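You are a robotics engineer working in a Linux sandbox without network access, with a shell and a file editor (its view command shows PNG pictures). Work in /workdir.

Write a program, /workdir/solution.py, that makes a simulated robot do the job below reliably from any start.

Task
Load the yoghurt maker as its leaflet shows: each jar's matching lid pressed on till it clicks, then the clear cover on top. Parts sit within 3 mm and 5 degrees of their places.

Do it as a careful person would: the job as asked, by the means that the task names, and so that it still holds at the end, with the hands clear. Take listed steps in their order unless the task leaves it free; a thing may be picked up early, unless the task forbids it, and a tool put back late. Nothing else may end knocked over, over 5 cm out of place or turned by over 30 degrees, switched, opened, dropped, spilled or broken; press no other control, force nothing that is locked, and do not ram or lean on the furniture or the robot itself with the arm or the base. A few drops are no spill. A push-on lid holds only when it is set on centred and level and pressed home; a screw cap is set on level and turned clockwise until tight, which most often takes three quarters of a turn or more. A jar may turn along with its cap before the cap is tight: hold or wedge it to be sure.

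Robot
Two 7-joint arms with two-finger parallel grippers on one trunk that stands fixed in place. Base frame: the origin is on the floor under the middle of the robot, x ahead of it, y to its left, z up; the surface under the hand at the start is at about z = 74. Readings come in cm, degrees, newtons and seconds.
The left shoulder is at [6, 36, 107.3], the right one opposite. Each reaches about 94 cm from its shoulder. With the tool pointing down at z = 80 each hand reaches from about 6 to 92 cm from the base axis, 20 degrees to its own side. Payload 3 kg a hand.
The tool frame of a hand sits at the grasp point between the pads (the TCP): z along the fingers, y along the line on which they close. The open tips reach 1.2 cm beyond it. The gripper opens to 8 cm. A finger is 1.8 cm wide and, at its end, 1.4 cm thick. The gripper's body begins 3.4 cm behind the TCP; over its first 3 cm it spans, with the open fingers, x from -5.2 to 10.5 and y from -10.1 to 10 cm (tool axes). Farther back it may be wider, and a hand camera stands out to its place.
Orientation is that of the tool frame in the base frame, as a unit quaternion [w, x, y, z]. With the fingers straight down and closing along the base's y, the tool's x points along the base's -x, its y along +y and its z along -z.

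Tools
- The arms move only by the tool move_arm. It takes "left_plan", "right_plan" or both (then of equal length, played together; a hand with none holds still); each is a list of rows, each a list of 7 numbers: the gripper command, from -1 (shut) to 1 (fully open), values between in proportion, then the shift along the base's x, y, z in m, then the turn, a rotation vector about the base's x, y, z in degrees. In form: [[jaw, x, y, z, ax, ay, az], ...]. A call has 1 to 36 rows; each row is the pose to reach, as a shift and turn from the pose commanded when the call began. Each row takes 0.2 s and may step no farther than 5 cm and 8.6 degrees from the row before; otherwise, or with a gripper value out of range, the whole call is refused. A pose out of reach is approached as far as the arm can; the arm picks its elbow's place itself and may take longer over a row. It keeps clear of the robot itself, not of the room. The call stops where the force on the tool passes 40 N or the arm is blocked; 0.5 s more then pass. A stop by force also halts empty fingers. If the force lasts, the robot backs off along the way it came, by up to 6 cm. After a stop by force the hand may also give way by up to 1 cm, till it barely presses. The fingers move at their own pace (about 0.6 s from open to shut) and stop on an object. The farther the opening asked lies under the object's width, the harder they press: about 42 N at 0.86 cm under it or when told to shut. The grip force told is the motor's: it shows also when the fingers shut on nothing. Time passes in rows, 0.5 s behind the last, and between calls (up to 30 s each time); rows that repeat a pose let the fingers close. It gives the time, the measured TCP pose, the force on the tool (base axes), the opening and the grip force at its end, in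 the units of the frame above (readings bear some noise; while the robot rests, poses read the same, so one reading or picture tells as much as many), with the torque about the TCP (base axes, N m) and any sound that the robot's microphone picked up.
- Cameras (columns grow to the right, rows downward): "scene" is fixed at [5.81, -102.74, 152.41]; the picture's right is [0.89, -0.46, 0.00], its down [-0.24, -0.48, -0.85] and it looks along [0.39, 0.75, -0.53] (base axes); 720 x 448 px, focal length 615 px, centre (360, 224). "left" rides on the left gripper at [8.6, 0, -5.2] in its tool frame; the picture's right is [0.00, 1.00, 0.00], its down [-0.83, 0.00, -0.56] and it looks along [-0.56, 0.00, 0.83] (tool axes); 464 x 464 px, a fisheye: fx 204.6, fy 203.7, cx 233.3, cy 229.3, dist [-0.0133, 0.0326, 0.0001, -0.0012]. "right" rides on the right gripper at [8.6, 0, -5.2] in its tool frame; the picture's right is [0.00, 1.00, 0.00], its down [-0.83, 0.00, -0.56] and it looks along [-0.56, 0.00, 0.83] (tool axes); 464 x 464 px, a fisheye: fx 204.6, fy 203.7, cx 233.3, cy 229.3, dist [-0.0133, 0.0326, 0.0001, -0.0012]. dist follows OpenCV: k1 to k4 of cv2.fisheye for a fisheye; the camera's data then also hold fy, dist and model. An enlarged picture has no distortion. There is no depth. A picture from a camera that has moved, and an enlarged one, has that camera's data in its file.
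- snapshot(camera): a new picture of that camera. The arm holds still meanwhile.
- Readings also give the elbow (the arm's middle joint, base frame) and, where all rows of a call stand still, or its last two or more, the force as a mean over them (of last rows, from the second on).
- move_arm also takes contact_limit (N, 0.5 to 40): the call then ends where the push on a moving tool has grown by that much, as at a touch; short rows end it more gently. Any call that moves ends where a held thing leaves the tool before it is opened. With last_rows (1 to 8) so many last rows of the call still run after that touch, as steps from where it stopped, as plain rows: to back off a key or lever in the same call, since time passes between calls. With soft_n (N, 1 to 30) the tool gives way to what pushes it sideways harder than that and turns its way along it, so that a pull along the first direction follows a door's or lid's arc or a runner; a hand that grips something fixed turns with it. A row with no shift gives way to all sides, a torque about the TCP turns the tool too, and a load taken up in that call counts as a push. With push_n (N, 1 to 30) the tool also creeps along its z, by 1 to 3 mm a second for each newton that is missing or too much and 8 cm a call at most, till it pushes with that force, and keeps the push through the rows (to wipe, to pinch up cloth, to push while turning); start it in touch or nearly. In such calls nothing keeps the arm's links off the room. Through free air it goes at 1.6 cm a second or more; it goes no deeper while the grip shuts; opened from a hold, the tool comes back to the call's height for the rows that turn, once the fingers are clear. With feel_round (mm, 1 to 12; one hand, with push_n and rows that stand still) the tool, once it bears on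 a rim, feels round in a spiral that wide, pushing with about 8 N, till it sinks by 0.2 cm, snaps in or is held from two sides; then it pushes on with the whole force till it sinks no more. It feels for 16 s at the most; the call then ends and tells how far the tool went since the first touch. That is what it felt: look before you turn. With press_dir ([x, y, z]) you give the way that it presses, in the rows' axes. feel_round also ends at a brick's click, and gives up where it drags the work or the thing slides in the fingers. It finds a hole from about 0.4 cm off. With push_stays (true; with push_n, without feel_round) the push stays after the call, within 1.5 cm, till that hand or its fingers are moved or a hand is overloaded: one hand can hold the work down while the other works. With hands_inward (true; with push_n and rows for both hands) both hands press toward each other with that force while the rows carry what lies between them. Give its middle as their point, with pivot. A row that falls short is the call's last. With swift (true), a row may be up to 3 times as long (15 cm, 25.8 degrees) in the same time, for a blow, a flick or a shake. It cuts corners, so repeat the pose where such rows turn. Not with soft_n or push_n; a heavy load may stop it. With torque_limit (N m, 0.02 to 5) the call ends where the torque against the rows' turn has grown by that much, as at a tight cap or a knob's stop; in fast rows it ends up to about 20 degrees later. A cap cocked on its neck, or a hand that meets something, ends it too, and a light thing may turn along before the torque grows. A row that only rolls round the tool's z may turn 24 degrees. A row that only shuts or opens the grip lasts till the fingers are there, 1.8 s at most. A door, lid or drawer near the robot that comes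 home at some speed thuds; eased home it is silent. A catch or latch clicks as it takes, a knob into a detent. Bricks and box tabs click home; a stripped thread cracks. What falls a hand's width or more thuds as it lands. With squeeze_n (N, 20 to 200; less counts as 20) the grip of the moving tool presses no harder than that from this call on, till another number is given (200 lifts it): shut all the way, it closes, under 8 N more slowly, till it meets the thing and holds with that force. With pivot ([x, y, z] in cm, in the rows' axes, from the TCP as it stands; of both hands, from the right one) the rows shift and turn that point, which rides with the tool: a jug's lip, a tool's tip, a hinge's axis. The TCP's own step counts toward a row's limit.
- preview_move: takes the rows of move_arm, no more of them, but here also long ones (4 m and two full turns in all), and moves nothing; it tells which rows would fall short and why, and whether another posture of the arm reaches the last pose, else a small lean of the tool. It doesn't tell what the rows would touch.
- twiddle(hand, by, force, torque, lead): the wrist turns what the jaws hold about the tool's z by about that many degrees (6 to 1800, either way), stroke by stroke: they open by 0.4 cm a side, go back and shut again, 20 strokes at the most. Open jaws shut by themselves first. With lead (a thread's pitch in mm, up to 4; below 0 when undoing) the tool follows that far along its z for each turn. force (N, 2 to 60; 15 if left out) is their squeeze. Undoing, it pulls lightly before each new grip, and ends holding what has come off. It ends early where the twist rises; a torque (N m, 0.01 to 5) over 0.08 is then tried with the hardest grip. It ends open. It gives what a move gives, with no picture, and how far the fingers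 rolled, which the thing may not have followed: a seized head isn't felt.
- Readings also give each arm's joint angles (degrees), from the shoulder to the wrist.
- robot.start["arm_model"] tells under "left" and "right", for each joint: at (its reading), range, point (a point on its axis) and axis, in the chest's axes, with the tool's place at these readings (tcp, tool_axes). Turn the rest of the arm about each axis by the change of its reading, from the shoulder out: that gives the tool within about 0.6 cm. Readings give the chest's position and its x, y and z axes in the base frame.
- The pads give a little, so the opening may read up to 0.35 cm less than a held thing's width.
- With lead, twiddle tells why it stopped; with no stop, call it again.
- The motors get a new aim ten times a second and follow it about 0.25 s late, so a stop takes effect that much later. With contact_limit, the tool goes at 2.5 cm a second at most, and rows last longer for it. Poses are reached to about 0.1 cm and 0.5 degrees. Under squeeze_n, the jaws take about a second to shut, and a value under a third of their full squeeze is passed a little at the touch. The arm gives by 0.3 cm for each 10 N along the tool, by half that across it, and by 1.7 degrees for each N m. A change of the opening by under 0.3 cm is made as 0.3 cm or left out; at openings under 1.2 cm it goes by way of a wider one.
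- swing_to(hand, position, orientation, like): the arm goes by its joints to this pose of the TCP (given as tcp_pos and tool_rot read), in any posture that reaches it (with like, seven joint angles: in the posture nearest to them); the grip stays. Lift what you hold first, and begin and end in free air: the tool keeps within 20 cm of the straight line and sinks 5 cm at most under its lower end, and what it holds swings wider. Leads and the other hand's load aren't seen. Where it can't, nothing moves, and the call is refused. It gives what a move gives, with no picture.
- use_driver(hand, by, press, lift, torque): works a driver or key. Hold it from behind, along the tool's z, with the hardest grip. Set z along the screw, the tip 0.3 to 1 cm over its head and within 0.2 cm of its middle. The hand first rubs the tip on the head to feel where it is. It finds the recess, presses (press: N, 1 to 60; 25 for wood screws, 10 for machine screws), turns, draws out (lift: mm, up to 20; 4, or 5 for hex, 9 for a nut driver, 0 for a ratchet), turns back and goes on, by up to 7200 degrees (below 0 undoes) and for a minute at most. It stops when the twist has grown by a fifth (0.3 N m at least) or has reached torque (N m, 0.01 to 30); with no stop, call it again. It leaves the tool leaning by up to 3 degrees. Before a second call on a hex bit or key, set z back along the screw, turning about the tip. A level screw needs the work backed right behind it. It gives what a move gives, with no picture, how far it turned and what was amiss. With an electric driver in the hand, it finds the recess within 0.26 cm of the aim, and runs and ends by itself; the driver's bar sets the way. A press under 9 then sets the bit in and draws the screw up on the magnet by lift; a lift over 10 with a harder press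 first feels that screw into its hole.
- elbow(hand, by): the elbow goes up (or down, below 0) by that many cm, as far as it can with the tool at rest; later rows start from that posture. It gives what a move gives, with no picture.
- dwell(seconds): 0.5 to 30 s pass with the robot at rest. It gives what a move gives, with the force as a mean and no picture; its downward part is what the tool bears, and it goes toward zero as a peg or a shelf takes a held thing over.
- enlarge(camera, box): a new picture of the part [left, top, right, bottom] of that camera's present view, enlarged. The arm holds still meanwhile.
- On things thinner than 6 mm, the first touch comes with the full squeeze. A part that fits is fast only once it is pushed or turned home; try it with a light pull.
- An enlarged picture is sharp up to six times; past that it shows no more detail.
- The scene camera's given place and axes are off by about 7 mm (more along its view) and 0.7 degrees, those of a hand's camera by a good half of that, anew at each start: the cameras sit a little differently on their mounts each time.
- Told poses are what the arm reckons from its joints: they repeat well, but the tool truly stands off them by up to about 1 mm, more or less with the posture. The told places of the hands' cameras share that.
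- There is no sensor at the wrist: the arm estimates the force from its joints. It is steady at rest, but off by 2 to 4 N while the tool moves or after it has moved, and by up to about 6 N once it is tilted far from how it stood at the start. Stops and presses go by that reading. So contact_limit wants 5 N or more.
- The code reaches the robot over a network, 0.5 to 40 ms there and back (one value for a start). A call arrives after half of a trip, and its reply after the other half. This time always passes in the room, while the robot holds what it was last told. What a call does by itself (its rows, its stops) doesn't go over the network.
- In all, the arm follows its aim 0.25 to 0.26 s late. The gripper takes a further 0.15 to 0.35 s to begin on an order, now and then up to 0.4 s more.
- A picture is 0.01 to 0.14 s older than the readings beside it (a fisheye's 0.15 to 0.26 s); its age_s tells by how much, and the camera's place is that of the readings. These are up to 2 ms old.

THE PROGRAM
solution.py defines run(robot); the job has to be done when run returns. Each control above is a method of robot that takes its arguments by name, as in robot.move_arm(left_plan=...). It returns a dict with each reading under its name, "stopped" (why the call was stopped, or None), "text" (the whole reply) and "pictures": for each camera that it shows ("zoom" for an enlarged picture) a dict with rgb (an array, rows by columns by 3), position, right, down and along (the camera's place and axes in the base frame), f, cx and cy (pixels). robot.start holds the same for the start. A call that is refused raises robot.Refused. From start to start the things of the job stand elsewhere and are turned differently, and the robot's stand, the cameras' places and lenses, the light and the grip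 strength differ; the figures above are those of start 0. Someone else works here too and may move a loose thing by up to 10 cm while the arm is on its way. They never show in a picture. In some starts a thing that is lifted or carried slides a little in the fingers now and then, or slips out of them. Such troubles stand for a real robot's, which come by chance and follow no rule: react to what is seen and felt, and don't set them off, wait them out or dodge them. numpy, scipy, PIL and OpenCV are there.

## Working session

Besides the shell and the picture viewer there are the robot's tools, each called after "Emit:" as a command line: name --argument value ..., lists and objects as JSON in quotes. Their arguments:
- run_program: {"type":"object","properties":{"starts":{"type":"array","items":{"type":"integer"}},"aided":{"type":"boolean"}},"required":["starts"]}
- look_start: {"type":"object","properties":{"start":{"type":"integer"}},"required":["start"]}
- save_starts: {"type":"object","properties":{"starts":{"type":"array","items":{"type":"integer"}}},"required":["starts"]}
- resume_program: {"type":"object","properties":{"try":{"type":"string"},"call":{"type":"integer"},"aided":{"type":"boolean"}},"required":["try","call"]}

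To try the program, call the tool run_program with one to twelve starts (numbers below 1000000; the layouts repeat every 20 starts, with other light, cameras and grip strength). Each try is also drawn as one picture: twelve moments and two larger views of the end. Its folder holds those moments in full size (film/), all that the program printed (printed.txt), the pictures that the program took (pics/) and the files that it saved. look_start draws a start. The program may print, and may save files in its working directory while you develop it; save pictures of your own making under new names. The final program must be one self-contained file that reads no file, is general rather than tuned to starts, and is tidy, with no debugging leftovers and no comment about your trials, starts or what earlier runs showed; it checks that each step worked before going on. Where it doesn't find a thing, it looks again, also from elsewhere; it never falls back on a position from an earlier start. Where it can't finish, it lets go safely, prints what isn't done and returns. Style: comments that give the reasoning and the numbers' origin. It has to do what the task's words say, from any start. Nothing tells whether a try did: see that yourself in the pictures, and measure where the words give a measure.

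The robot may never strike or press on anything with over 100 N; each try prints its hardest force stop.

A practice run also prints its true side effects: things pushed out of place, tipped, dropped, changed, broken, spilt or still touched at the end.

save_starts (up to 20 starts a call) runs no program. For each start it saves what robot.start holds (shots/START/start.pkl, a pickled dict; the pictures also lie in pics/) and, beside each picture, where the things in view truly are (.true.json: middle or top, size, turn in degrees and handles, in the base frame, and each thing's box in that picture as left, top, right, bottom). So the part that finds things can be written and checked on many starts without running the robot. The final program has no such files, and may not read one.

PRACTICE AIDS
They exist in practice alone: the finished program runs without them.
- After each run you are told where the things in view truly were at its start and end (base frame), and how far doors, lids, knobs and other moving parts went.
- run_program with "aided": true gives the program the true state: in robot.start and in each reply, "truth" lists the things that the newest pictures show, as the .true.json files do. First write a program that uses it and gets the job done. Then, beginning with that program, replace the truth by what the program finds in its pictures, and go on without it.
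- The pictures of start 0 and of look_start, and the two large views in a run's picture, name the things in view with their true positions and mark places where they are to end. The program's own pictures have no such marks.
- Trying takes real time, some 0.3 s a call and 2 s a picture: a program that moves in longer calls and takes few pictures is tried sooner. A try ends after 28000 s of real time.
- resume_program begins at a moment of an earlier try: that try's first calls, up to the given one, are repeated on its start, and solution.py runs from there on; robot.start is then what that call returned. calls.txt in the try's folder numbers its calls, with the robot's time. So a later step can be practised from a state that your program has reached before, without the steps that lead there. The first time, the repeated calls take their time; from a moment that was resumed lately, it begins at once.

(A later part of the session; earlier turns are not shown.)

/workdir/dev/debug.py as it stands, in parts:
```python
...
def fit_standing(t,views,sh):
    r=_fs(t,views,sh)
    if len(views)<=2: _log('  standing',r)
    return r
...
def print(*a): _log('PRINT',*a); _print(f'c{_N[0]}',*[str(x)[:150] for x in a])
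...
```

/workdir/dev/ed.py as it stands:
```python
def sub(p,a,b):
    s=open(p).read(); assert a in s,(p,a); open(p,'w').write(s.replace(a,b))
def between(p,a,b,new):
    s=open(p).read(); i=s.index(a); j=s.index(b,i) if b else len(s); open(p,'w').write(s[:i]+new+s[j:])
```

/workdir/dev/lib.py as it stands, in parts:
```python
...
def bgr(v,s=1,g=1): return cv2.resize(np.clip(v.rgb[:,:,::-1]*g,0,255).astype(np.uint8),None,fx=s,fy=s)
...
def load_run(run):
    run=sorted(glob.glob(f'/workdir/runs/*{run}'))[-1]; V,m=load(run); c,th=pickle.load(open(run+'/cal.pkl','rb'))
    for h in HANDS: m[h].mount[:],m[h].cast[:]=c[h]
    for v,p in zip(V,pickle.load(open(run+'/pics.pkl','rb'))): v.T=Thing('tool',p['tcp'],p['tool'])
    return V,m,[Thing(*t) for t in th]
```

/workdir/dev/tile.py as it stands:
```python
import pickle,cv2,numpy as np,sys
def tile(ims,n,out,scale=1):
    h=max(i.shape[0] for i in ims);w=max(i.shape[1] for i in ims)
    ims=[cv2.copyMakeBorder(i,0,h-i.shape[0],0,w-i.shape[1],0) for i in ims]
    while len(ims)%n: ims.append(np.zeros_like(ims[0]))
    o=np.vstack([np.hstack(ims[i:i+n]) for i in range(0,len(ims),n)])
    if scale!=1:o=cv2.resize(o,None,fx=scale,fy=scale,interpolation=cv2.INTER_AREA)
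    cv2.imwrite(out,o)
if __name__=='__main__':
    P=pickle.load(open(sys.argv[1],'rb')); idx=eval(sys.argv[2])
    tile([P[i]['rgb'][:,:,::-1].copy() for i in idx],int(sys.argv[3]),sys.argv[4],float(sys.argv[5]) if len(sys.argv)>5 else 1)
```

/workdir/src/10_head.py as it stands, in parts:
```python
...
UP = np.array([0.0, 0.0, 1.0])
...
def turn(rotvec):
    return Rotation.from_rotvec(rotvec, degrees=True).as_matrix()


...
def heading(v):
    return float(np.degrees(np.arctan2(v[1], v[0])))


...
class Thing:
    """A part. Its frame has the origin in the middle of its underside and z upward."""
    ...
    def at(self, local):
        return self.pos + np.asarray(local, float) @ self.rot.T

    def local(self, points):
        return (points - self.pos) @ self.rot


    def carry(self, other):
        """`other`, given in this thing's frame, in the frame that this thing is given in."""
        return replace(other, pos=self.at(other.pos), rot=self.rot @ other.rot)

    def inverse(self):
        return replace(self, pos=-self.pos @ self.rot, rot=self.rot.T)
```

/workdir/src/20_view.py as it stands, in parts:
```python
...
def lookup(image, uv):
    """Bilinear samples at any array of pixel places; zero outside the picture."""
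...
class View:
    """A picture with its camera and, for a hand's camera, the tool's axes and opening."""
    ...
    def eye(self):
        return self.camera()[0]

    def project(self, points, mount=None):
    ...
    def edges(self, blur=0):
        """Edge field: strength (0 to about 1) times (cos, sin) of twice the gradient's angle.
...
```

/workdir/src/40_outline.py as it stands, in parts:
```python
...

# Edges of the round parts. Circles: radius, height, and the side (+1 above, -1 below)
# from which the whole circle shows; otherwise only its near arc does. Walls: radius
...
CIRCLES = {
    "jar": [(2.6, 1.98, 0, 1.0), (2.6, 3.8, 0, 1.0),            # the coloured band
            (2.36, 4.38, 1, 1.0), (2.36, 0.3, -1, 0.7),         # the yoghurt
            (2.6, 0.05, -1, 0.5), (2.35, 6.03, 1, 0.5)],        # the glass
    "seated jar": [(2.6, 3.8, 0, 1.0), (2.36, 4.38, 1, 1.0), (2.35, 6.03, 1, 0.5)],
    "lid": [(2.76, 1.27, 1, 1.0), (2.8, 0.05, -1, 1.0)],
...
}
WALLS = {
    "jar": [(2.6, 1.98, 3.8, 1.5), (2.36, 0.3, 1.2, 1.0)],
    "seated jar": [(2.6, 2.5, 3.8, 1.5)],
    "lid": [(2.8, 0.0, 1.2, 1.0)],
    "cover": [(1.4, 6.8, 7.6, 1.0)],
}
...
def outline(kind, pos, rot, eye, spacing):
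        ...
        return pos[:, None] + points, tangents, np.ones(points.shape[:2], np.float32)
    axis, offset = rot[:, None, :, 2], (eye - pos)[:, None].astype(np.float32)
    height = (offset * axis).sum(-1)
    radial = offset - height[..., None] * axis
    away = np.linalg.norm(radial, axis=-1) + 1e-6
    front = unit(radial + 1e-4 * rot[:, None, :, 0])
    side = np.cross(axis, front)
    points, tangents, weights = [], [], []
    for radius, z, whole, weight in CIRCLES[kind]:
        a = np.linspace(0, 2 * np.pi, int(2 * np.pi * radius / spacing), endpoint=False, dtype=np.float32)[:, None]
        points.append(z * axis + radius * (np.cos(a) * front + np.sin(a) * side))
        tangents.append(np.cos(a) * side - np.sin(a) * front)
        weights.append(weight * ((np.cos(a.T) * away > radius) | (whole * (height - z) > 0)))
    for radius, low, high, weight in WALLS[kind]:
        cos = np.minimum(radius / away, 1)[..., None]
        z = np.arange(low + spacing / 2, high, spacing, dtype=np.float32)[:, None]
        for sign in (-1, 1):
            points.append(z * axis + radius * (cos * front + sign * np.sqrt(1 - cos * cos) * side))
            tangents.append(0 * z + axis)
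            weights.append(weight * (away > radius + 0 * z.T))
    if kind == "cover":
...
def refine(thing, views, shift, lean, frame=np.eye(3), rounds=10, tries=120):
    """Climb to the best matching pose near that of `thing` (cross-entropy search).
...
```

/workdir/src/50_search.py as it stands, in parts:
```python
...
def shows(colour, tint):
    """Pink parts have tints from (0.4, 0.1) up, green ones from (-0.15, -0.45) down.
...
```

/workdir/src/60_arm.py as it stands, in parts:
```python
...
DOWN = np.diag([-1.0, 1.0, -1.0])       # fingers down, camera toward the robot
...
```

View /workdir/dev/a.png

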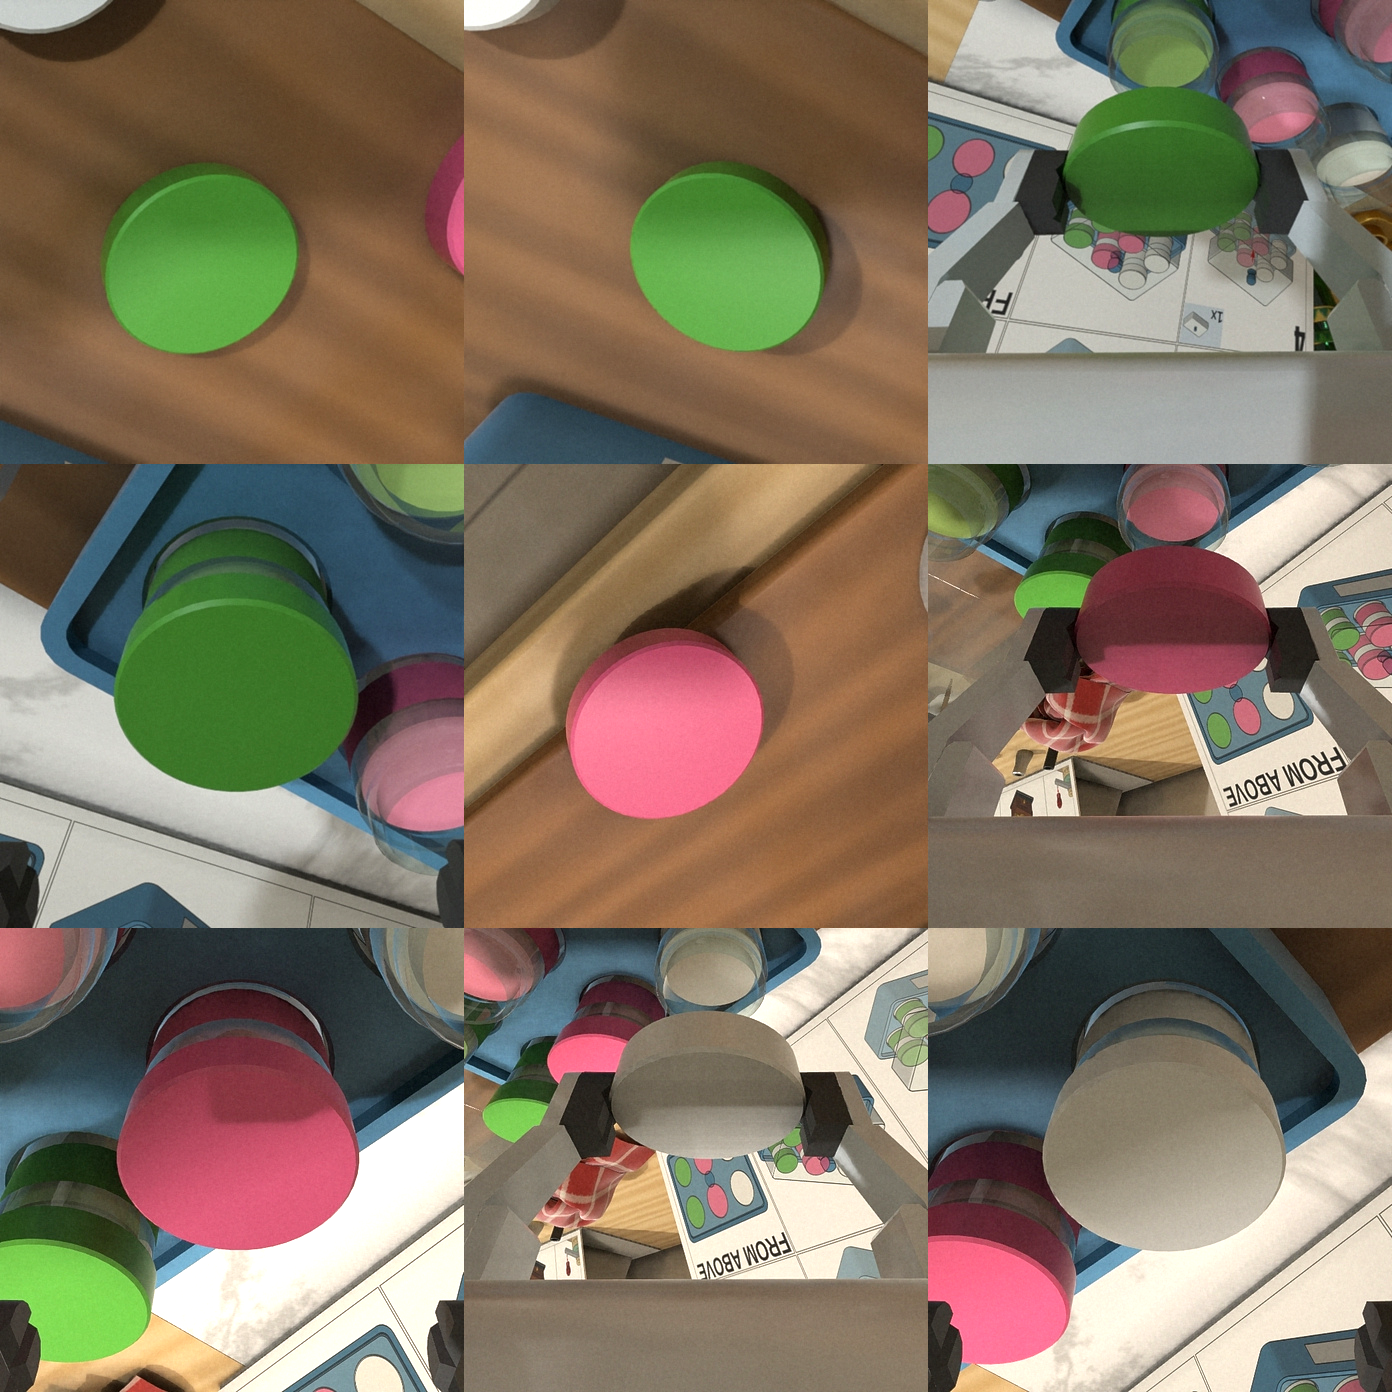

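```bash
cd /workdir && cat > dev/t12.py <<'E'
from lib import *
V,m,F=load_run('013_start14')
sets=[((62,63),[47.51,1.78,75.2]),((67,68),[41.06,8.81,75.2]),((72,73),[42.37,-7.17,75.2]),((66,),[67.88,1.55,82.6]),((71,),[67.44,9.06,82.6]),((76,),[67.04,16.55,82.6])]
for C,W in [([(2.76,1.27,1,1.),(2.8,.05,-1,1.)],[(2.8,0,1.2,1.)])]+[([(R-c,1.3,1,1.),(R,1.3-c,w,1.),(R,b,-1,1.)],[(R,0,1.2,1.)]) for R in(2.78,2.8,2.82) for c in(.08,.1,.12,.15) for b in (0,) for w in(0,)]:
    CIRCLES['lid']=C; WALLS['lid']=W
    r=[fit_standing(Thing('lid',np.array(p),np.eye(3)),[V[i] for i in I],.1) for I,p in sets]
    h=[]
    for i in(64,69,74):
        T=V[i].T; g=T.carry(Thing('lid',np.array([0,0,1.5]),DOWN))
        h.append(T.inverse().carry(refine(g,[V[i]],[.1,.12,.1],[1.5,1.5,1.5],T.rot,rounds=14)))
    print(C[0][0],C[1][:2],np.array([x.score for x in r]),[(x.pos,round(x.lean,1),round(x.score,2)) for x in h])
E
python3 -B dev/t12.py | sed 's/array//g'
```

```text
2.76 (2.8, 0.05) [0.58 0.65 0.64 0.72 0.71 0.7 ] [(([-0.14, -0.01,  1.6 ]), 178.3, 0.7), (([-0.07,  0.06,  1.68]), 178.7, 0.64), (([-0.07,  0.09,  1.6 ]), 178.3, 0.58)]
2.6999999999999997 (2.78, 1.22) [0.53 0.58 0.53 0.64 0.59 0.53] [(([-0.06, -0.  ,  1.53]), 179.7, 0.66), (([0.  , 0.06, 1.61]), 179.8, 0.63), (([0.04, 0.1 , 1.52]), 179.6, 0.62)]
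2.6799999999999997 (2.78, 1.2) [0.5  0.56 0.51 0.7  0.6  0.51] [(([-0.04, -0.01,  1.51]), 179.6, 0.7), (([0.04, 0.06, 1.58]), 179.9, 0.66), (([0.05, 0.11, 1.51]), 179.7, 0.66)]
2.6599999999999997 (2.78, 1.1800000000000002) [0.47 0.51 0.46 0.66 0.55 0.45] [(([-0.02, -0.01,  1.49]), 179.6, 0.69), (([0.05, 0.06, 1.56]), 179.9, 0.63), (([0.06, 0.11, 1.49]), 179.6, 0.63)]
2.63 (2.78, 1.1500000000000001) [0.41 0.42 0.38 0.5  0.43 0.34] [(([-0.01, -0.01,  1.47]), 179.8, 0.59), (([0.09, 0.07, 1.52]), 179.4, 0.56), (([0.06, 0.11, 1.48]), 179.3, 0.51)]
2.7199999999999998 (2.8, 1.22) [0.57 0.62 0.57 0.62 0.6  0.57] [(([-0.11, -0.  ,  1.56]), 179.6, 0.66), (([-0.05,  0.06,  1.64]), 179.9, 0.63), (([-0.02,  0.1 ,  1.55]), 179.6, 0.62)]
2.6999999999999997 (2.8, 1.2) [0.56 0.6  0.56 0.7  0.62 0.6 ] [(([-0.09, -0.01,  1.54]), 179.6, 0.71), (([-0.02,  0.06,  1.62]), 179.9, 0.66), (([-0.01,  0.11,  1.54]), 179.8, 0.66)]
2.6799999999999997 (2.8, 1.1800000000000002) [0.52 0.59 0.53 0.72 0.62 0.56] [(([-0.08, -0.01,  1.52]), 179.7, 0.69), (([-0.  ,  0.06,  1.6 ]), 179.9, 0.63), (([0.  , 0.1 , 1.53]), 179.6, 0.65)]
2.65 (2.8, 1.1500000000000001) [0.47 0.49 0.44 0.59 0.53 0.45] [(([-0.06, -0.01,  1.5 ]), 179.9, 0.59), (([0.04, 0.06, 1.55]), 179.4, 0.56), (([0.  , 0.1 , 1.52]), 179.3, 0.52)]
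2.7399999999999998 (2.82, 1.22) [0.58 0.6  0.59 0.56 0.55 0.5 ] [(([-0.16, -0.01,  1.59]), 179.8, 0.66), (([-0.09,  0.06,  1.67]), 179.9, 0.61), (([-0.09,  0.09,  1.59]), 179.7, 0.58)]
2.7199999999999998 (2.82, 1.2) [0.58 0.61 0.56 0.65 0.6  0.57] [(([-0.14, -0.01,  1.57]), 179.7, 0.71), (([-0.08,  0.06,  1.65]), 179.9, 0.65), (([-0.07,  0.1 ,  1.57]), 179.6, 0.66)]
2.6999999999999997 (2.82, 1.1800000000000002) [0.56 0.6  0.54 0.68 0.6  0.58] [(([-0.13, -0.01,  1.55]), 179.7, 0.69), (([-0.06,  0.06,  1.63]), 179.9, 0.63), (([-0.05,  0.1 ,  1.56]), 179.6, 0.65)]
2.67 (2.82, 1.1500000000000001) [0.51 0.54 0.48 0.6  0.54 0.5 ] [(([-0.1 , -0.01,  1.52]), 179.9, 0.6), (([-0.01,  0.06,  1.58]), 179.3, 0.56), (([-0.06,  0.1 ,  1.56]), 179.2, 0.54)]
```

```bash
cd /workdir && grep "jar" runs/013_start14/log.txt | grep -v "TRUTH\|take_stock\|confirmed\|look_closely\|take <\|lower" | sed 's/  */ /g' | cut -c1-170 | head -60; cat > dev/t13.py <<'E'
from lib import *
V,m,F=load_run('013_start14')
ims=[bgr(V[i],1.5,1.2) for i in (26,65,23,25)]
tile(ims,2,'dev/a.png')
E
python3 -B dev/t13.py
```

```text
c38 p16 t64 hunt <jar [70.8 29.03 79.88] lean 179.3 yaw -70.4 s0.45>
c45 p18 t94 standing <green jar [67.62 36.62 75.2 ] lean 0.0 yaw 0.0 s0.58>
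c53 p19 t108 measure None <green jar [0.01 0.06 4.19] lean 179.5 yaw 179.7 s0.62> <green jar [67.81 1.45 86.99] lean 0.9 yaw -29.6 s0.62> 5.19
c54 p20 t108 aim <green jar [67.92 1.53 77.41] lean 0.0 yaw 0.0 s0.00>
c61 p21 t121 standing <green seated jar [68. 1.54 77.41] lean 0.0 yaw 0.0 s0.74>
c66 p23 t127 standing <pink jar [59.17 29.82 75.2 ] lean 0.0 yaw 0.0 s0.52>
c66 p23 t127 hunt <jar [59.06 29.84 75.27] lean 0.3 yaw 1.5 s0.54>
c74 p24 t141 measure None <pink jar [0.05 0.11 4.18] lean 179.9 yaw 159.9 s0.65> <pink jar [67.47 9.02 87. ] lean 0.4 yaw -30.0 s0.65> 5.20
c75 p25 t141 aim <pink jar [67.47 9. 77.41] lean 0.0 yaw 0.0 s0.00>
c81 p26 t153 standing <pink seated jar [67.4 8.95 77.41] lean 0.0 yaw 0.0 s0.69>
c86 p28 t159 standing <white jar [56.83 40.86 75.2 ] lean 0.0 yaw 0.0 s0.58>
c93 p28 t172 PRINT Looking again: the fingers missed the white jar
c127 p42 t225 hunt <jar [70.82 29.03 79.9 ] lean 178.3 yaw -83.9 s0.46>
c134 p44 t252 standing <white jar [51.81 39.31 75.2 ] lean 0.0 yaw 0.0 s0.53>
c142 p45 t266 measure None <white jar [0.05 0.08 4.19] lean 179.9 yaw 179.6 s0.67> <white jar [66.97 16.53 86.98] lean 0.2 yaw -49.9 s0.67> 5.20
c143 p46 t266 aim <white jar [67.01 16.51 77.41] lean 0.0 yaw 0.0 s0.00>
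c149 p47 t278 standing <white seated jar [67.04 16.55 77.41] lean 0.0 yaw 0.0 s0.68>
c154 p49 t283 standing <green jar [40.4 27.09 75.2 ] lean 0.0 yaw 0.0 s0.49>
c154 p49 t283 hunt <jar [40.24 27.1 75.27] lean 0.4 yaw -2.7 s0.51>
c162 p50 t297 measure None <green jar [-0.37 0.06 4.17] lean 174.9 yaw 169.6 s0.65> <green jar [60.4 1.07 86.99] lean 0.7 yaw 10.8 s0.65> 5.10
c163 p51 t297 aim <green jar [60.41 1.06 77.41] lean 0.0 yaw 0.0 s0.00>
c170 p52 t310 standing <green seated jar [60.31 1.08 77.41] lean 0.0 yaw 0.0 s0.64>
c175 p54 t316 standing <pink jar [45.98 42.17 75.2 ] lean 0.0 yaw 0.0 s0.55>
c175 p54 t316 hunt <jar [46.07 42.17 75.18] lean 1.2 yaw 10.2 s0.56>
c183 p55 t331 measure None <pink jar [-0.03 0.08 4.2 ] lean 179.8 yaw -170.3 s0.64> <pink jar [59.95 8.65 86.95] lean 0.5 yaw -49.7 s0.64> 5.10
c184 p56 t331 aim <pink jar [60. 8.53 77.41] lean 0.0 yaw 0.0 s0.00>
c190 p57 t343 standing <pink seated jar [59.96 8.58 77.41] lean 0.0 yaw 0.0 s0.66>
c195 p59 t348 standing <white jar [70.89 29.12 75.2 ] lean 0.0 yaw -83.9 s0.57>
c204 p60 t364 measure None <white jar [0.03 0.1 4.27] lean 179.7 yaw -86.0 s0.65> <white jar [59.56 16.07 86.98] lean 0.4 yaw -133.9 s0.65> 5.11
c205 p61 t364 aim <white jar [59.48 16.02 77.41] lean 0.0 yaw 0.0 s0.00>
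c211 p62 t376 standing <white seated jar [59.46 15.99 77.41] lean 0.0 yaw 0.0 s0.67>
c226 p66 t398 standing <green seated jar [67.93 1.58 77.41] lean 0.0 yaw 0.0 s0.53>
c253 p71 t444 standing <pink seated jar [67.42 8.98 77.41] lean 0.0 yaw 0.0 s0.65>
c278 p76 t484 standing <white seated jar [67.08 16.53 77.41] lean 0.0 yaw 0.0 s0.67>
```

View /workdir/dev/a.png

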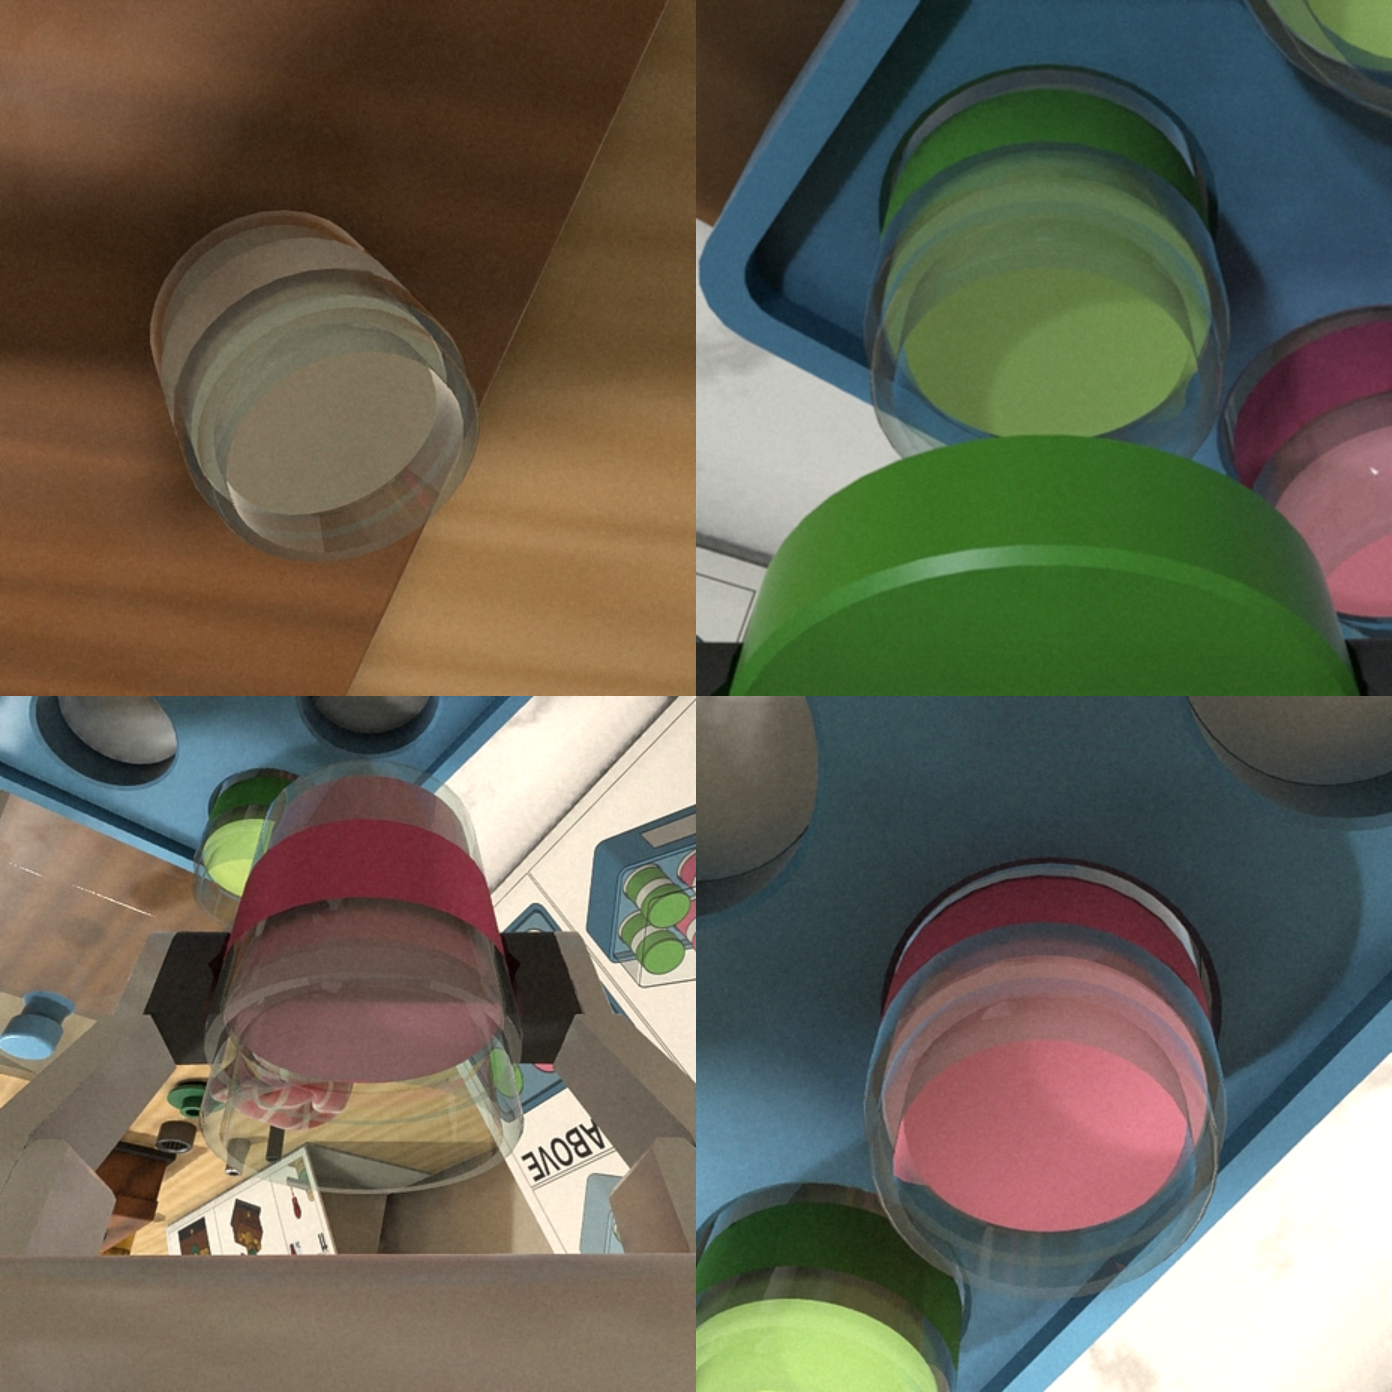

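```bash
cd /workdir && python3 - <<'E'
import sys; sys.path.insert(0,'dev')
from ed import *
p='src/40_outline.py'
between(p,"# Edges of the round parts.","WALLS = {",'''# Edges of the round parts. Circles: radius, height, and the slope of the normal of the
# face that they bound (0 a wall, 90 a top, -90 an underside); a circle shows where that
# face or the wall does. Walls: radius and the heights between which their silhouette
# shows. Last comes each edge's weight.
CIRCLES = {
    "jar": [(2.6, 1.98, 0, 1.0), (2.6, 3.8, 0, 1.0),            # the coloured band
            (2.36, 4.38, 90, 1.0), (2.36, 0.3, -90, 0.7),       # the yoghurt
            (2.6, 0.05, -90, 0.5), (2.35, 6.03, 90, 0.5)],      # the glass
    "seated jar": [(2.6, 3.8, 0, 1.0), (2.36, 4.38, 90, 1.0), (2.35, 6.03, 90, 0.5)],
    "lid": [(2.7, 1.3, 90, 0.6), (2.8, 1.2, 45, 0.6), (2.8, 0.0, -90, 1.0)],
    "cover": [(1.35, 7.8, 90, 1.0), (1.36, 5.55, 0, 1.0)],      # the knob
}
''')
sub(p,"for radius, z, whole, weight in CIRCLES[kind]:","for radius, z, slope, weight in CIRCLES[kind]:")
sub(p,"        weights.append(weight * ((np.cos(a.T) * away > radius) | (whole * (height - z) > 0)))",
"""        outward, slope = np.cos(a.T) * away - radius, np.radians(slope)
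        weights.append(weight * ((outward > 0) | (np.cos(slope) * outward + np.sin(slope) * (height - z) > 0)))""")
E
cat > dev/t14.py <<'E'
from lib import *
V,m,F=load_run('013_start14')
J=lambda p,k='jar':Thing(k,np.array(p),np.eye(3))
S=[((16,17),J([67.62,36.62,75.2])),((21,22),J([59.1,29.83,75.2])),((26,27),J([56.83,40.86,75.2])),((42,43),J([51.81,39.31,75.2])),((47,48),J([40.3,27.09,75.2])),((52,53),J([46.02,42.17,75.2])),((57,58),J([70.89,29.12,75.2]))]
S=[(V[i],fit_standing(t,[V[i]],.1)) for I,t in S for i in I]
Z=[(20,[68,1.54]),(25,[67.4,8.95]),(46,[67.04,16.55]),(51,[60.31,1.08]),(56,[59.96,8.58]),(61,[59.46,15.99])]
Z=[(V[i],J([*p,77.41])) for i,p in Z]
H=[]
for i in (18,23,44,54,59):
    T=V[i].T; g=T.carry(Thing('jar',np.array([0,0.07,4.2]),DOWN)); H.append((V[i],refine(g,[V[i]],[.1,.12,.1],1,T.rot,rounds=14)))
rs=np.arange(2.1,2.75,.01); zs=np.arange(-.2,6.5,.02); ims=[]
for G in (S,Z,H):
  for arc in (0,180):
    M=np.zeros((len(zs),len(rs)))
    for v,t in G:
        a=np.radians(heading(t.local(v.eye))+arc+np.linspace(-80,80,50)); d=np.stack([np.cos(a),np.sin(a),0*a],-1); tg=np.cross(UP,d)
        P=zs[:,None,None,None]*UP+rs[None,:,None,None]*d
        uv=v.project(t.at(P)); du,dv=np.moveaxis(v.project(t.at(P+.02*tg))-uv,-1,0); f=lookup(v.edges(0),uv)
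        M+=((f[...,0]*(dv*dv-du*du)-f[...,1]*2*du*dv)/(du*du+dv*dv)).mean(-1)/len(G)
    from scipy.ndimage import maximum_filter
    pk=np.argwhere((M==maximum_filter(M,(15,25)))&(M>.2))
    print(arc,sorted([(round(zs[i],2),round(rs[j],2),round(M[i,j],2)) for i,j in pk]).__repr__().replace('np.float64',''))
    ims.append(cv2.applyColorMap(cv2.resize(np.clip(M[::-1]*300,0,255).astype(np.uint8),None,fx=2,fy=3),cv2.COLORMAP_JET))
cv2.imwrite('dev/a.png',np.hstack(ims))
E
python3 -B dev/t14.py
```

```text
0 [((0.04), (2.6), (0.89)), ((0.26), (2.35), (0.6)), ((0.96), (2.61), (0.5)), ((2.04), (2.61), (0.82)), ((2.92), (2.2), (0.44)), ((3.84), (2.37), (0.56)), ((3.84), (2.61), (0.81)), ((4.42), (2.38), (0.78)), ((5.02), (2.35), (0.69)), ((5.12), (2.1), (0.23)), ((6.06), (2.37), (0.23)), ((6.28), (2.1), (0.54))]
180 [((4.42), (2.34), (0.73)), ((4.62), (2.66), (0.45)), ((4.72), (2.12), (0.74)), ((5.02), (2.35), (0.54)), ((5.02), (2.55), (0.54)), ((6.02), (2.34), (0.78))]
0 [((-0.08), (2.15), (0.37)), ((1.32), (2.63), (0.56)), ((1.74), (2.74), (0.56)), ((1.96), (2.57), (0.7)), ((3.24), (2.38), (0.51)), ((3.84), (2.61), (0.86)), ((3.88), (2.38), (0.6)), ((4.42), (2.37), (0.71)), ((4.74), (2.52), (0.57)), ((4.96), (2.53), (0.57)), ((5.06), (2.36), (0.73)), ((5.46), (2.53), (0.47)), ((6.1), (2.37), (0.3)), ((6.3), (2.1), (0.47))]
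180 [((4.34), (2.4), (0.69)), ((4.58), (2.69), (0.37)), ((4.76), (2.1), (0.68)), ((5.0), (2.57), (0.44)), ((5.04), (2.34), (0.49)), ((6.02), (2.34), (0.7))]
0 [((0.06), (2.61), (0.54)), ((0.32), (2.36), (0.77)), ((0.7), (2.6), (0.54)), ((2.0), (2.6), (0.84)), ((2.76), (2.62), (0.24)), ((3.38), (2.11), (0.49)), ((3.84), (2.63), (0.82)), ((4.4), (2.4), (0.47)), ((5.02), (2.35), (0.57)), ((5.04), (2.57), (0.58)), ((6.16), (2.1), (0.28))]
180 [((4.4), (2.31), (0.66)), ((4.88), (2.1), (0.27)), ((5.0), (2.4), (0.28)), ((6.16), (2.18), (0.48))]
```

View /workdir/dev/a.png

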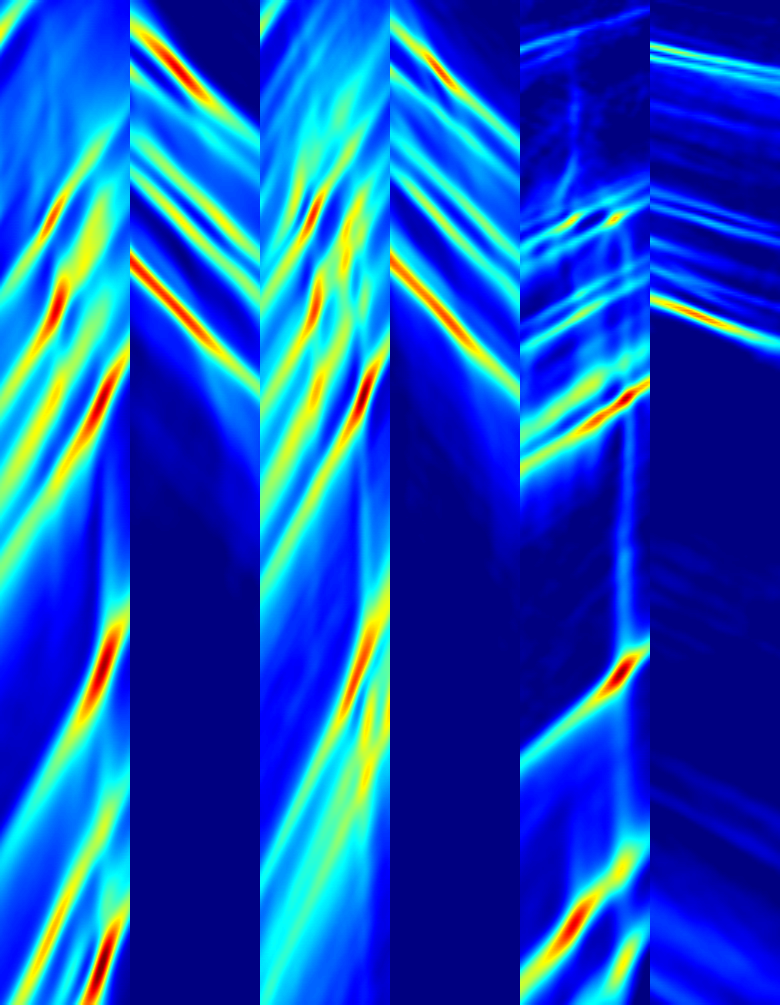

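```bash
cd /workdir && cat > dev/t15.py <<'E'
from lib import *
V,m,F=load_run('013_start14')
J=lambda p,k='jar':Thing(k,np.array(p),np.eye(3))
S=[((16,17),J([67.62,36.62,75.2])),((21,22),J([59.1,29.83,75.2])),((26,27),J([56.83,40.86,75.2])),((42,43),J([51.81,39.31,75.2])),((47,48),J([40.3,27.09,75.2])),((52,53),J([46.02,42.17,75.2])),((57,58),J([70.89,29.12,75.2]))]
Z=[(20,[68,1.54]),(25,[67.4,8.95]),(46,[67.04,16.55]),(51,[60.31,1.08]),(56,[59.96,8.58]),(61,[59.46,15.99]),(65,[67.93,1.58]),(70,[67.42,8.98]),(75,[67.08,16.53])]
old=CIRCLES['jar']
A=[(2.6,2.0,0,1.),(2.6,3.8,0,1.),(2.35,4.38,90,1.),(2.35,.28,-90,.7),(2.6,0,-90,.5),(2.35,6.0,90,.5)]
for C in (old,A,A+[(2.35,5.0,90,.5)],A+[(2.35,5.0,90,.4),(2.1,6.2,0,.4)],[(r+.01,z,s,w) for r,z,s,w in A+[(2.35,4.98,90,.5)]]):
    CIRCLES['jar']=C; CIRCLES['seated jar']=[c for c in C if c[1]>3]
    print('close',np.array([fit_standing(t,[V[i] for i in I],.2).score for I,t in S]),'free',np.array([refine(t,[V[i] for i in I],.2,3).score for I,t in S]))
    print(' flip',np.array([max(refine(replace(t,pos=t.pos+z*UP,rot=turn([180,0,0])),[V[i] for i in I],.3,3).score for z in (4.7,5.8,6.2)) for I,t in S]))
    print(' seat',np.array([fit_standing(J([*p,77.41],'seated jar'),[V[i]],.2).score for i,p in Z]))
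    h=[]
    for i in (18,23,44,54,59):
        T=V[i].T; g=T.carry(Thing('jar',np.array([0,0.07,4.2]),DOWN)); h.append(T.inverse().carry(refine(g,[V[i]],[.1,.12,.1],1.5,T.rot,rounds=14)))
    print(' hand',[(x.pos,round(x.lean,1),round(x.score,2)) for x in h])
    print(' wide',np.array([fit_standing(t,V[:10],.3).score for I,t in S]),'flip',np.array([max(refine(replace(t,pos=t.pos+z*UP,rot=turn([180,0,0])),V[:10],.3,3).score for z in (4.7,5.8)) for I,t in S]))
E
python3 -B dev/t15.py | sed 's/array//g'
```

```text
close [0.58 0.52 0.58 0.53 0.48 0.54 0.57] free [0.58 0.54 0.58 0.57 0.49 0.55 0.57]
 flip [0.46 0.44 0.48 0.45 0.44 0.46 0.45]
 seat [0.73 0.69 0.68 0.64 0.66 0.66 0.51 0.65 0.66]
 hand [(([0.01, 0.06, 4.19]), 179.5, 0.61), (([0.05, 0.11, 4.18]), 180.0, 0.64), (([0.05, 0.08, 4.2 ]), 179.9, 0.66), (([-0.03,  0.08,  4.2 ]), 179.8, 0.63), (([0.03, 0.1 , 4.26]), 179.7, 0.64)]
 wide [0.53 0.55 0.52 0.03 0.56 0.55 0.41] flip [0.52 0.53 0.58 0.07 0.49 0.52 0.45]
close [0.57 0.52 0.57 0.52 0.48 0.54 0.56] free [0.57 0.54 0.57 0.57 0.51 0.54 0.56]
 flip [0.45 0.44 0.47 0.45 0.43 0.45 0.45]
 seat [0.7  0.67 0.67 0.65 0.65 0.66 0.5  0.61 0.63]
 hand [(([-0.01,  0.06,  4.2 ]), 179.4, 0.6), (([0.04, 0.11, 4.18]), 179.5, 0.63), (([0.06, 0.08, 4.19]), 180.0, 0.66), (([-0.06,  0.09,  4.2 ]), 179.8, 0.63), (([0.03, 0.1 , 4.27]), 179.7, 0.64)]
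 wide [0.53 0.54 0.52 0.03 0.56 0.54 0.41] flip [0.52 0.52 0.58 0.07 0.48 0.52 0.45]
close [0.56 0.51 0.56 0.51 0.48 0.52 0.54] free [0.56 0.53 0.56 0.55 0.5  0.53 0.55]
 flip [0.43 0.43 0.46 0.44 0.43 0.44 0.44]
 seat [0.68 0.66 0.65 0.64 0.64 0.63 0.47 0.57 0.6 ]
 hand [(([0.03, 0.07, 4.17]), 179.7, 0.57), (([0.06, 0.1 , 4.16]), 179.9, 0.6), (([0.07, 0.07, 4.18]), 179.9, 0.61), (([-0.05,  0.08,  4.2 ]), 179.9, 0.6), (([0.04, 0.09, 4.25]), 179.6, 0.6)]
 wide [0.5  0.52 0.49 0.03 0.54 0.53 0.39] flip [0.5  0.52 0.57 0.07 0.48 0.52 0.44]
close [0.55 0.51 0.56 0.5  0.47 0.52 0.54] free [0.56 0.53 0.56 0.55 0.48 0.53 0.55]
 flip [0.44 0.43 0.46 0.44 0.42 0.44 0.44]
 seat [0.66 0.64 0.63 0.61 0.62 0.62 0.47 0.56 0.59]
 hand [(([-0.01,  0.06,  4.2 ]), 179.4, 0.56), (([0.05, 0.1 , 4.17]), 179.8, 0.59), (([0.06, 0.07, 4.18]), 180.0, 0.6), (([-0.06,  0.09,  4.2 ]), 179.8, 0.59), (([0.02, 0.09, 4.26]), 179.7, 0.59)]
 wide [0.49 0.52 0.49 0.03 0.54 0.53 0.39] flip [0.49 0.51 0.56 0.07 0.48 0.51 0.43]
close [0.55 0.5  0.55 0.49 0.47 0.52 0.54] free [0.56 0.52 0.55 0.53 0.49 0.53 0.55]
 flip [0.44 0.42 0.47 0.44 0.42 0.44 0.45]
 seat [0.7  0.68 0.65 0.62 0.65 0.63 0.49 0.62 0.62]
 hand [(([0.01, 0.06, 4.19]), 179.6, 0.55), (([0.05, 0.11, 4.18]), 179.9, 0.58), (([0.05, 0.08, 4.18]), 180.0, 0.56), (([-0.03,  0.08,  4.19]), 179.7, 0.58), (([0.03, 0.1 , 4.26]), 179.5, 0.55)]
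 wide [0.5  0.52 0.49 0.03 0.54 0.53 0.39] flip [0.51 0.52 0.57 0.06 0.47 0.52 0.45]
```

```bash
cd /workdir && grep "fit_maker" runs/013_start14/log.txt | sed 's/  */ /g' | cut -c1-150; cat > dev/t16.py <<'E'
from lib import *
V0,m,F=load_run('013_start14')
J=lambda p,k='jar':Thing(k,np.array(p),np.eye(3))
S=[((16,17),J([67.62,36.62,75.2])),((21,22),J([59.1,29.83,75.2])),((26,27),J([56.83,40.86,75.2])),((42,43),J([51.81,39.31,75.2])),((47,48),J([40.3,27.09,75.2])),((52,53),J([46.02,42.17,75.2])),((57,58),J([70.89,29.12,75.2]))]
Z=[(20,[68,1.54]),(25,[67.4,8.95]),(46,[67.04,16.55]),(51,[60.31,1.08]),(56,[59.96,8.58]),(61,[59.46,15.99]),(65,[67.93,1.58]),(70,[67.42,8.98]),(75,[67.08,16.53])]
L=[((62,63),[47.51,1.78,75.2]),((67,68),[41.06,8.81,75.2]),((72,73),[42.37,-7.17,75.2]),((66,),[67.88,1.55,82.6]),((71,),[67.44,9.06,82.6]),((76,),[67.04,16.55,82.6])]
def shrink(v,k):
    if v.fisheye or k==1: return v
    p=dict(v.pic); n=int(464*k); k=n/464; p['rgb']=cv2.resize(p['rgb'],(n,n),interpolation=cv2.INTER_AREA); p['f']*=k; p.pop('fy',None)
    p['cx']=(p['cx']+.5)*k-.5; p['cy']=(p['cy']+.5)*k-.5
    w=View(p,m[v.hand],v.tool,v.gap); w.T=v.T; return w
for k in (1,.66,.5):
    V=[shrink(v,k) for v in V0]
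    print('close',np.array([fit_standing(t,[V[i] for i in I],.2).score for I,t in S]),'free',np.array([refine(t,[V[i] for i in I],.2,3).score for I,t in S]))
    print(' flip',np.array([max(refine(replace(t,pos=t.pos+z*UP,rot=turn([180,0,0])),[V[i] for i in I],.3,3).score for z in (4.7,5.8,6.2)) for I,t in S]),'off',np.array([fit_standing(replace(t,pos=t.pos+[1.5,1,0]),[V[i] for i in I],.2).score for I,t in S]))
    print(' seat',np.array([fit_standing(J([*p,77.41],'seated jar'),[V[i]],.2).score for i,p in Z]))
    print(' lid',np.array([fit_standing(J(p,'lid'),[V[i] for i in I],.2).score for I,p in L]),'on bare jar',np.array([fit_standing(J([*p,82.6],'lid'),[V[i]],.2).score for i,p in Z]))
    h=[]
    for i,kd,z in [(i,'jar',4.2) for i in(18,23,44,54,59)]+[(i,'lid',1.5) for i in (64,69,74)]:
        T=V[i].T; g=T.carry(Thing(kd,np.array([0,0.07,z]),DOWN)); h.append(T.inverse().carry(refine(g,[V[i]],[.1,.12,.1],1.5,T.rot,rounds=14)))
    print(' hand',[(x.pos,round(x.lean,1),round(x.score,2)) for x in h])
E
python3 -B dev/t16.py | sed 's/array//g'
```

```text
c38 p16 t64 fit_maker <maker [63.64 8.76 75.21] lean 0.0 yaw -86.8 s0.89>
c54 p20 t108 fit_maker <maker [63.78 8.83 75.21] lean 0.0 yaw -87.0 s0.90>
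c75 p25 t141 fit_maker <maker [63.73 8.78 75.21] lean 0.0 yaw -86.8 s0.82>
c127 p42 t225 fit_maker <maker [63.67 8.75 75.21] lean 0.0 yaw -86.7 s0.81>
c143 p46 t266 fit_maker <maker [63.69 8.81 75.21] lean 0.0 yaw -86.8 s0.75>
c163 p51 t297 fit_maker <maker [63.7 8.77 75.21] lean 0.0 yaw -86.5 s0.82>
c184 p56 t331 fit_maker <maker [63.75 8.74 75.21] lean 0.0 yaw -86.9 s0.73>
c205 p61 t364 fit_maker <maker [63.78 8.82 75.21] lean 0.0 yaw -85.7 s0.42>
c321 p91 t554 fit_maker <maker [63.68 8.75 75.21] lean 0.0 yaw -86.8 s0.95>
close [0.58 0.52 0.58 0.53 0.48 0.54 0.57] free [0.58 0.54 0.58 0.57 0.49 0.55 0.57]
 flip [0.46 0.44 0.48 0.45 0.44 0.46 0.45] off [0.14 0.14 0.16 0.16 0.16 0.16 0.06]
 seat [0.73 0.69 0.68 0.64 0.66 0.66 0.51 0.65 0.66]
 lid [0.59 0.63 0.6  0.71 0.69 0.7 ] on bare jar [0.2  0.23 0.19 0.21 0.23 0.17 0.22 0.21 0.15]
 hand [(([0.01, 0.06, 4.19]), 179.5, 0.61), (([0.05, 0.11, 4.18]), 180.0, 0.64), (([0.05, 0.08, 4.2 ]), 179.9, 0.66), (([-0.03,  0.08,  4.2 ]), 179.8, 0.63), (([0.03, 0.1 , 4.26]), 179.7, 0.64), (([-0.1 , -0.01,  1.54]), 179.6, 0.7), (([-0.03,  0.06,  1.62]), 179.9, 0.66), (([-0.01,  0.1 ,  1.54]), 179.8, 0.66)]
close [0.62 0.61 0.63 0.59 0.53 0.62 0.63] free [0.63 0.62 0.63 0.62 0.53 0.63 0.63]
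 flip [0.5  0.51 0.52 0.49 0.48 0.51 0.51] off [0.15 0.17 0.18 0.18 0.19 0.19 0.06]
 seat [0.73 0.71 0.71 0.7  0.69 0.69 0.56 0.67 0.68]
 lid [0.67 0.72 0.66 0.73 0.72 0.68] on bare jar [0.23 0.23 0.2  0.23 0.25 0.2  0.24 0.14 0.16]
 hand [(([-0.03,  0.07,  4.22]), 179.6, 0.61), (([0.03, 0.1 , 4.19]), 179.9, 0.65), (([0.05, 0.07, 4.21]), 179.9, 0.61), (([-0.05,  0.09,  4.22]), 179.9, 0.63), (([0.02, 0.1 , 4.27]), 179.6, 0.59), (([-0.12, -0.  ,  1.56]), 179.6, 0.69), (([-0.08,  0.06,  1.65]), 179.8, 0.62), (([-0.05,  0.1 ,  1.56]), 179.6, 0.63)]
close [0.64 0.65 0.63 0.6  0.56 0.65 0.63] free [0.64 0.66 0.63 0.62 0.57 0.66 0.63]
 flip [0.52 0.54 0.53 0.49 0.51 0.54 0.52] off [0.16 0.19 0.19 0.19 0.21 0.2  0.07]
 seat [0.72 0.72 0.72 0.74 0.7  0.68 0.58 0.67 0.68]
 lid [0.72 0.77 0.72 0.75 0.74 0.68] on bare jar [0.26 0.23 0.23 0.24 0.27 0.2  0.26 0.15 0.2 ]
 hand [(([-0.03,  0.06,  4.22]), 179.5, 0.61), (([0.02, 0.11, 4.2 ]), 180.0, 0.65), (([0.03, 0.09, 4.22]), 179.7, 0.56), (([-0.07,  0.06,  4.23]), 179.6, 0.63), (([0.03, 0.09, 4.28]), 179.4, 0.55), (([-0.14,  0.  ,  1.58]), 179.3, 0.68), (([-0.11,  0.05,  1.67]), 179.2, 0.62), (([-0.06,  0.08,  1.57]), 179.3, 0.61)]
```

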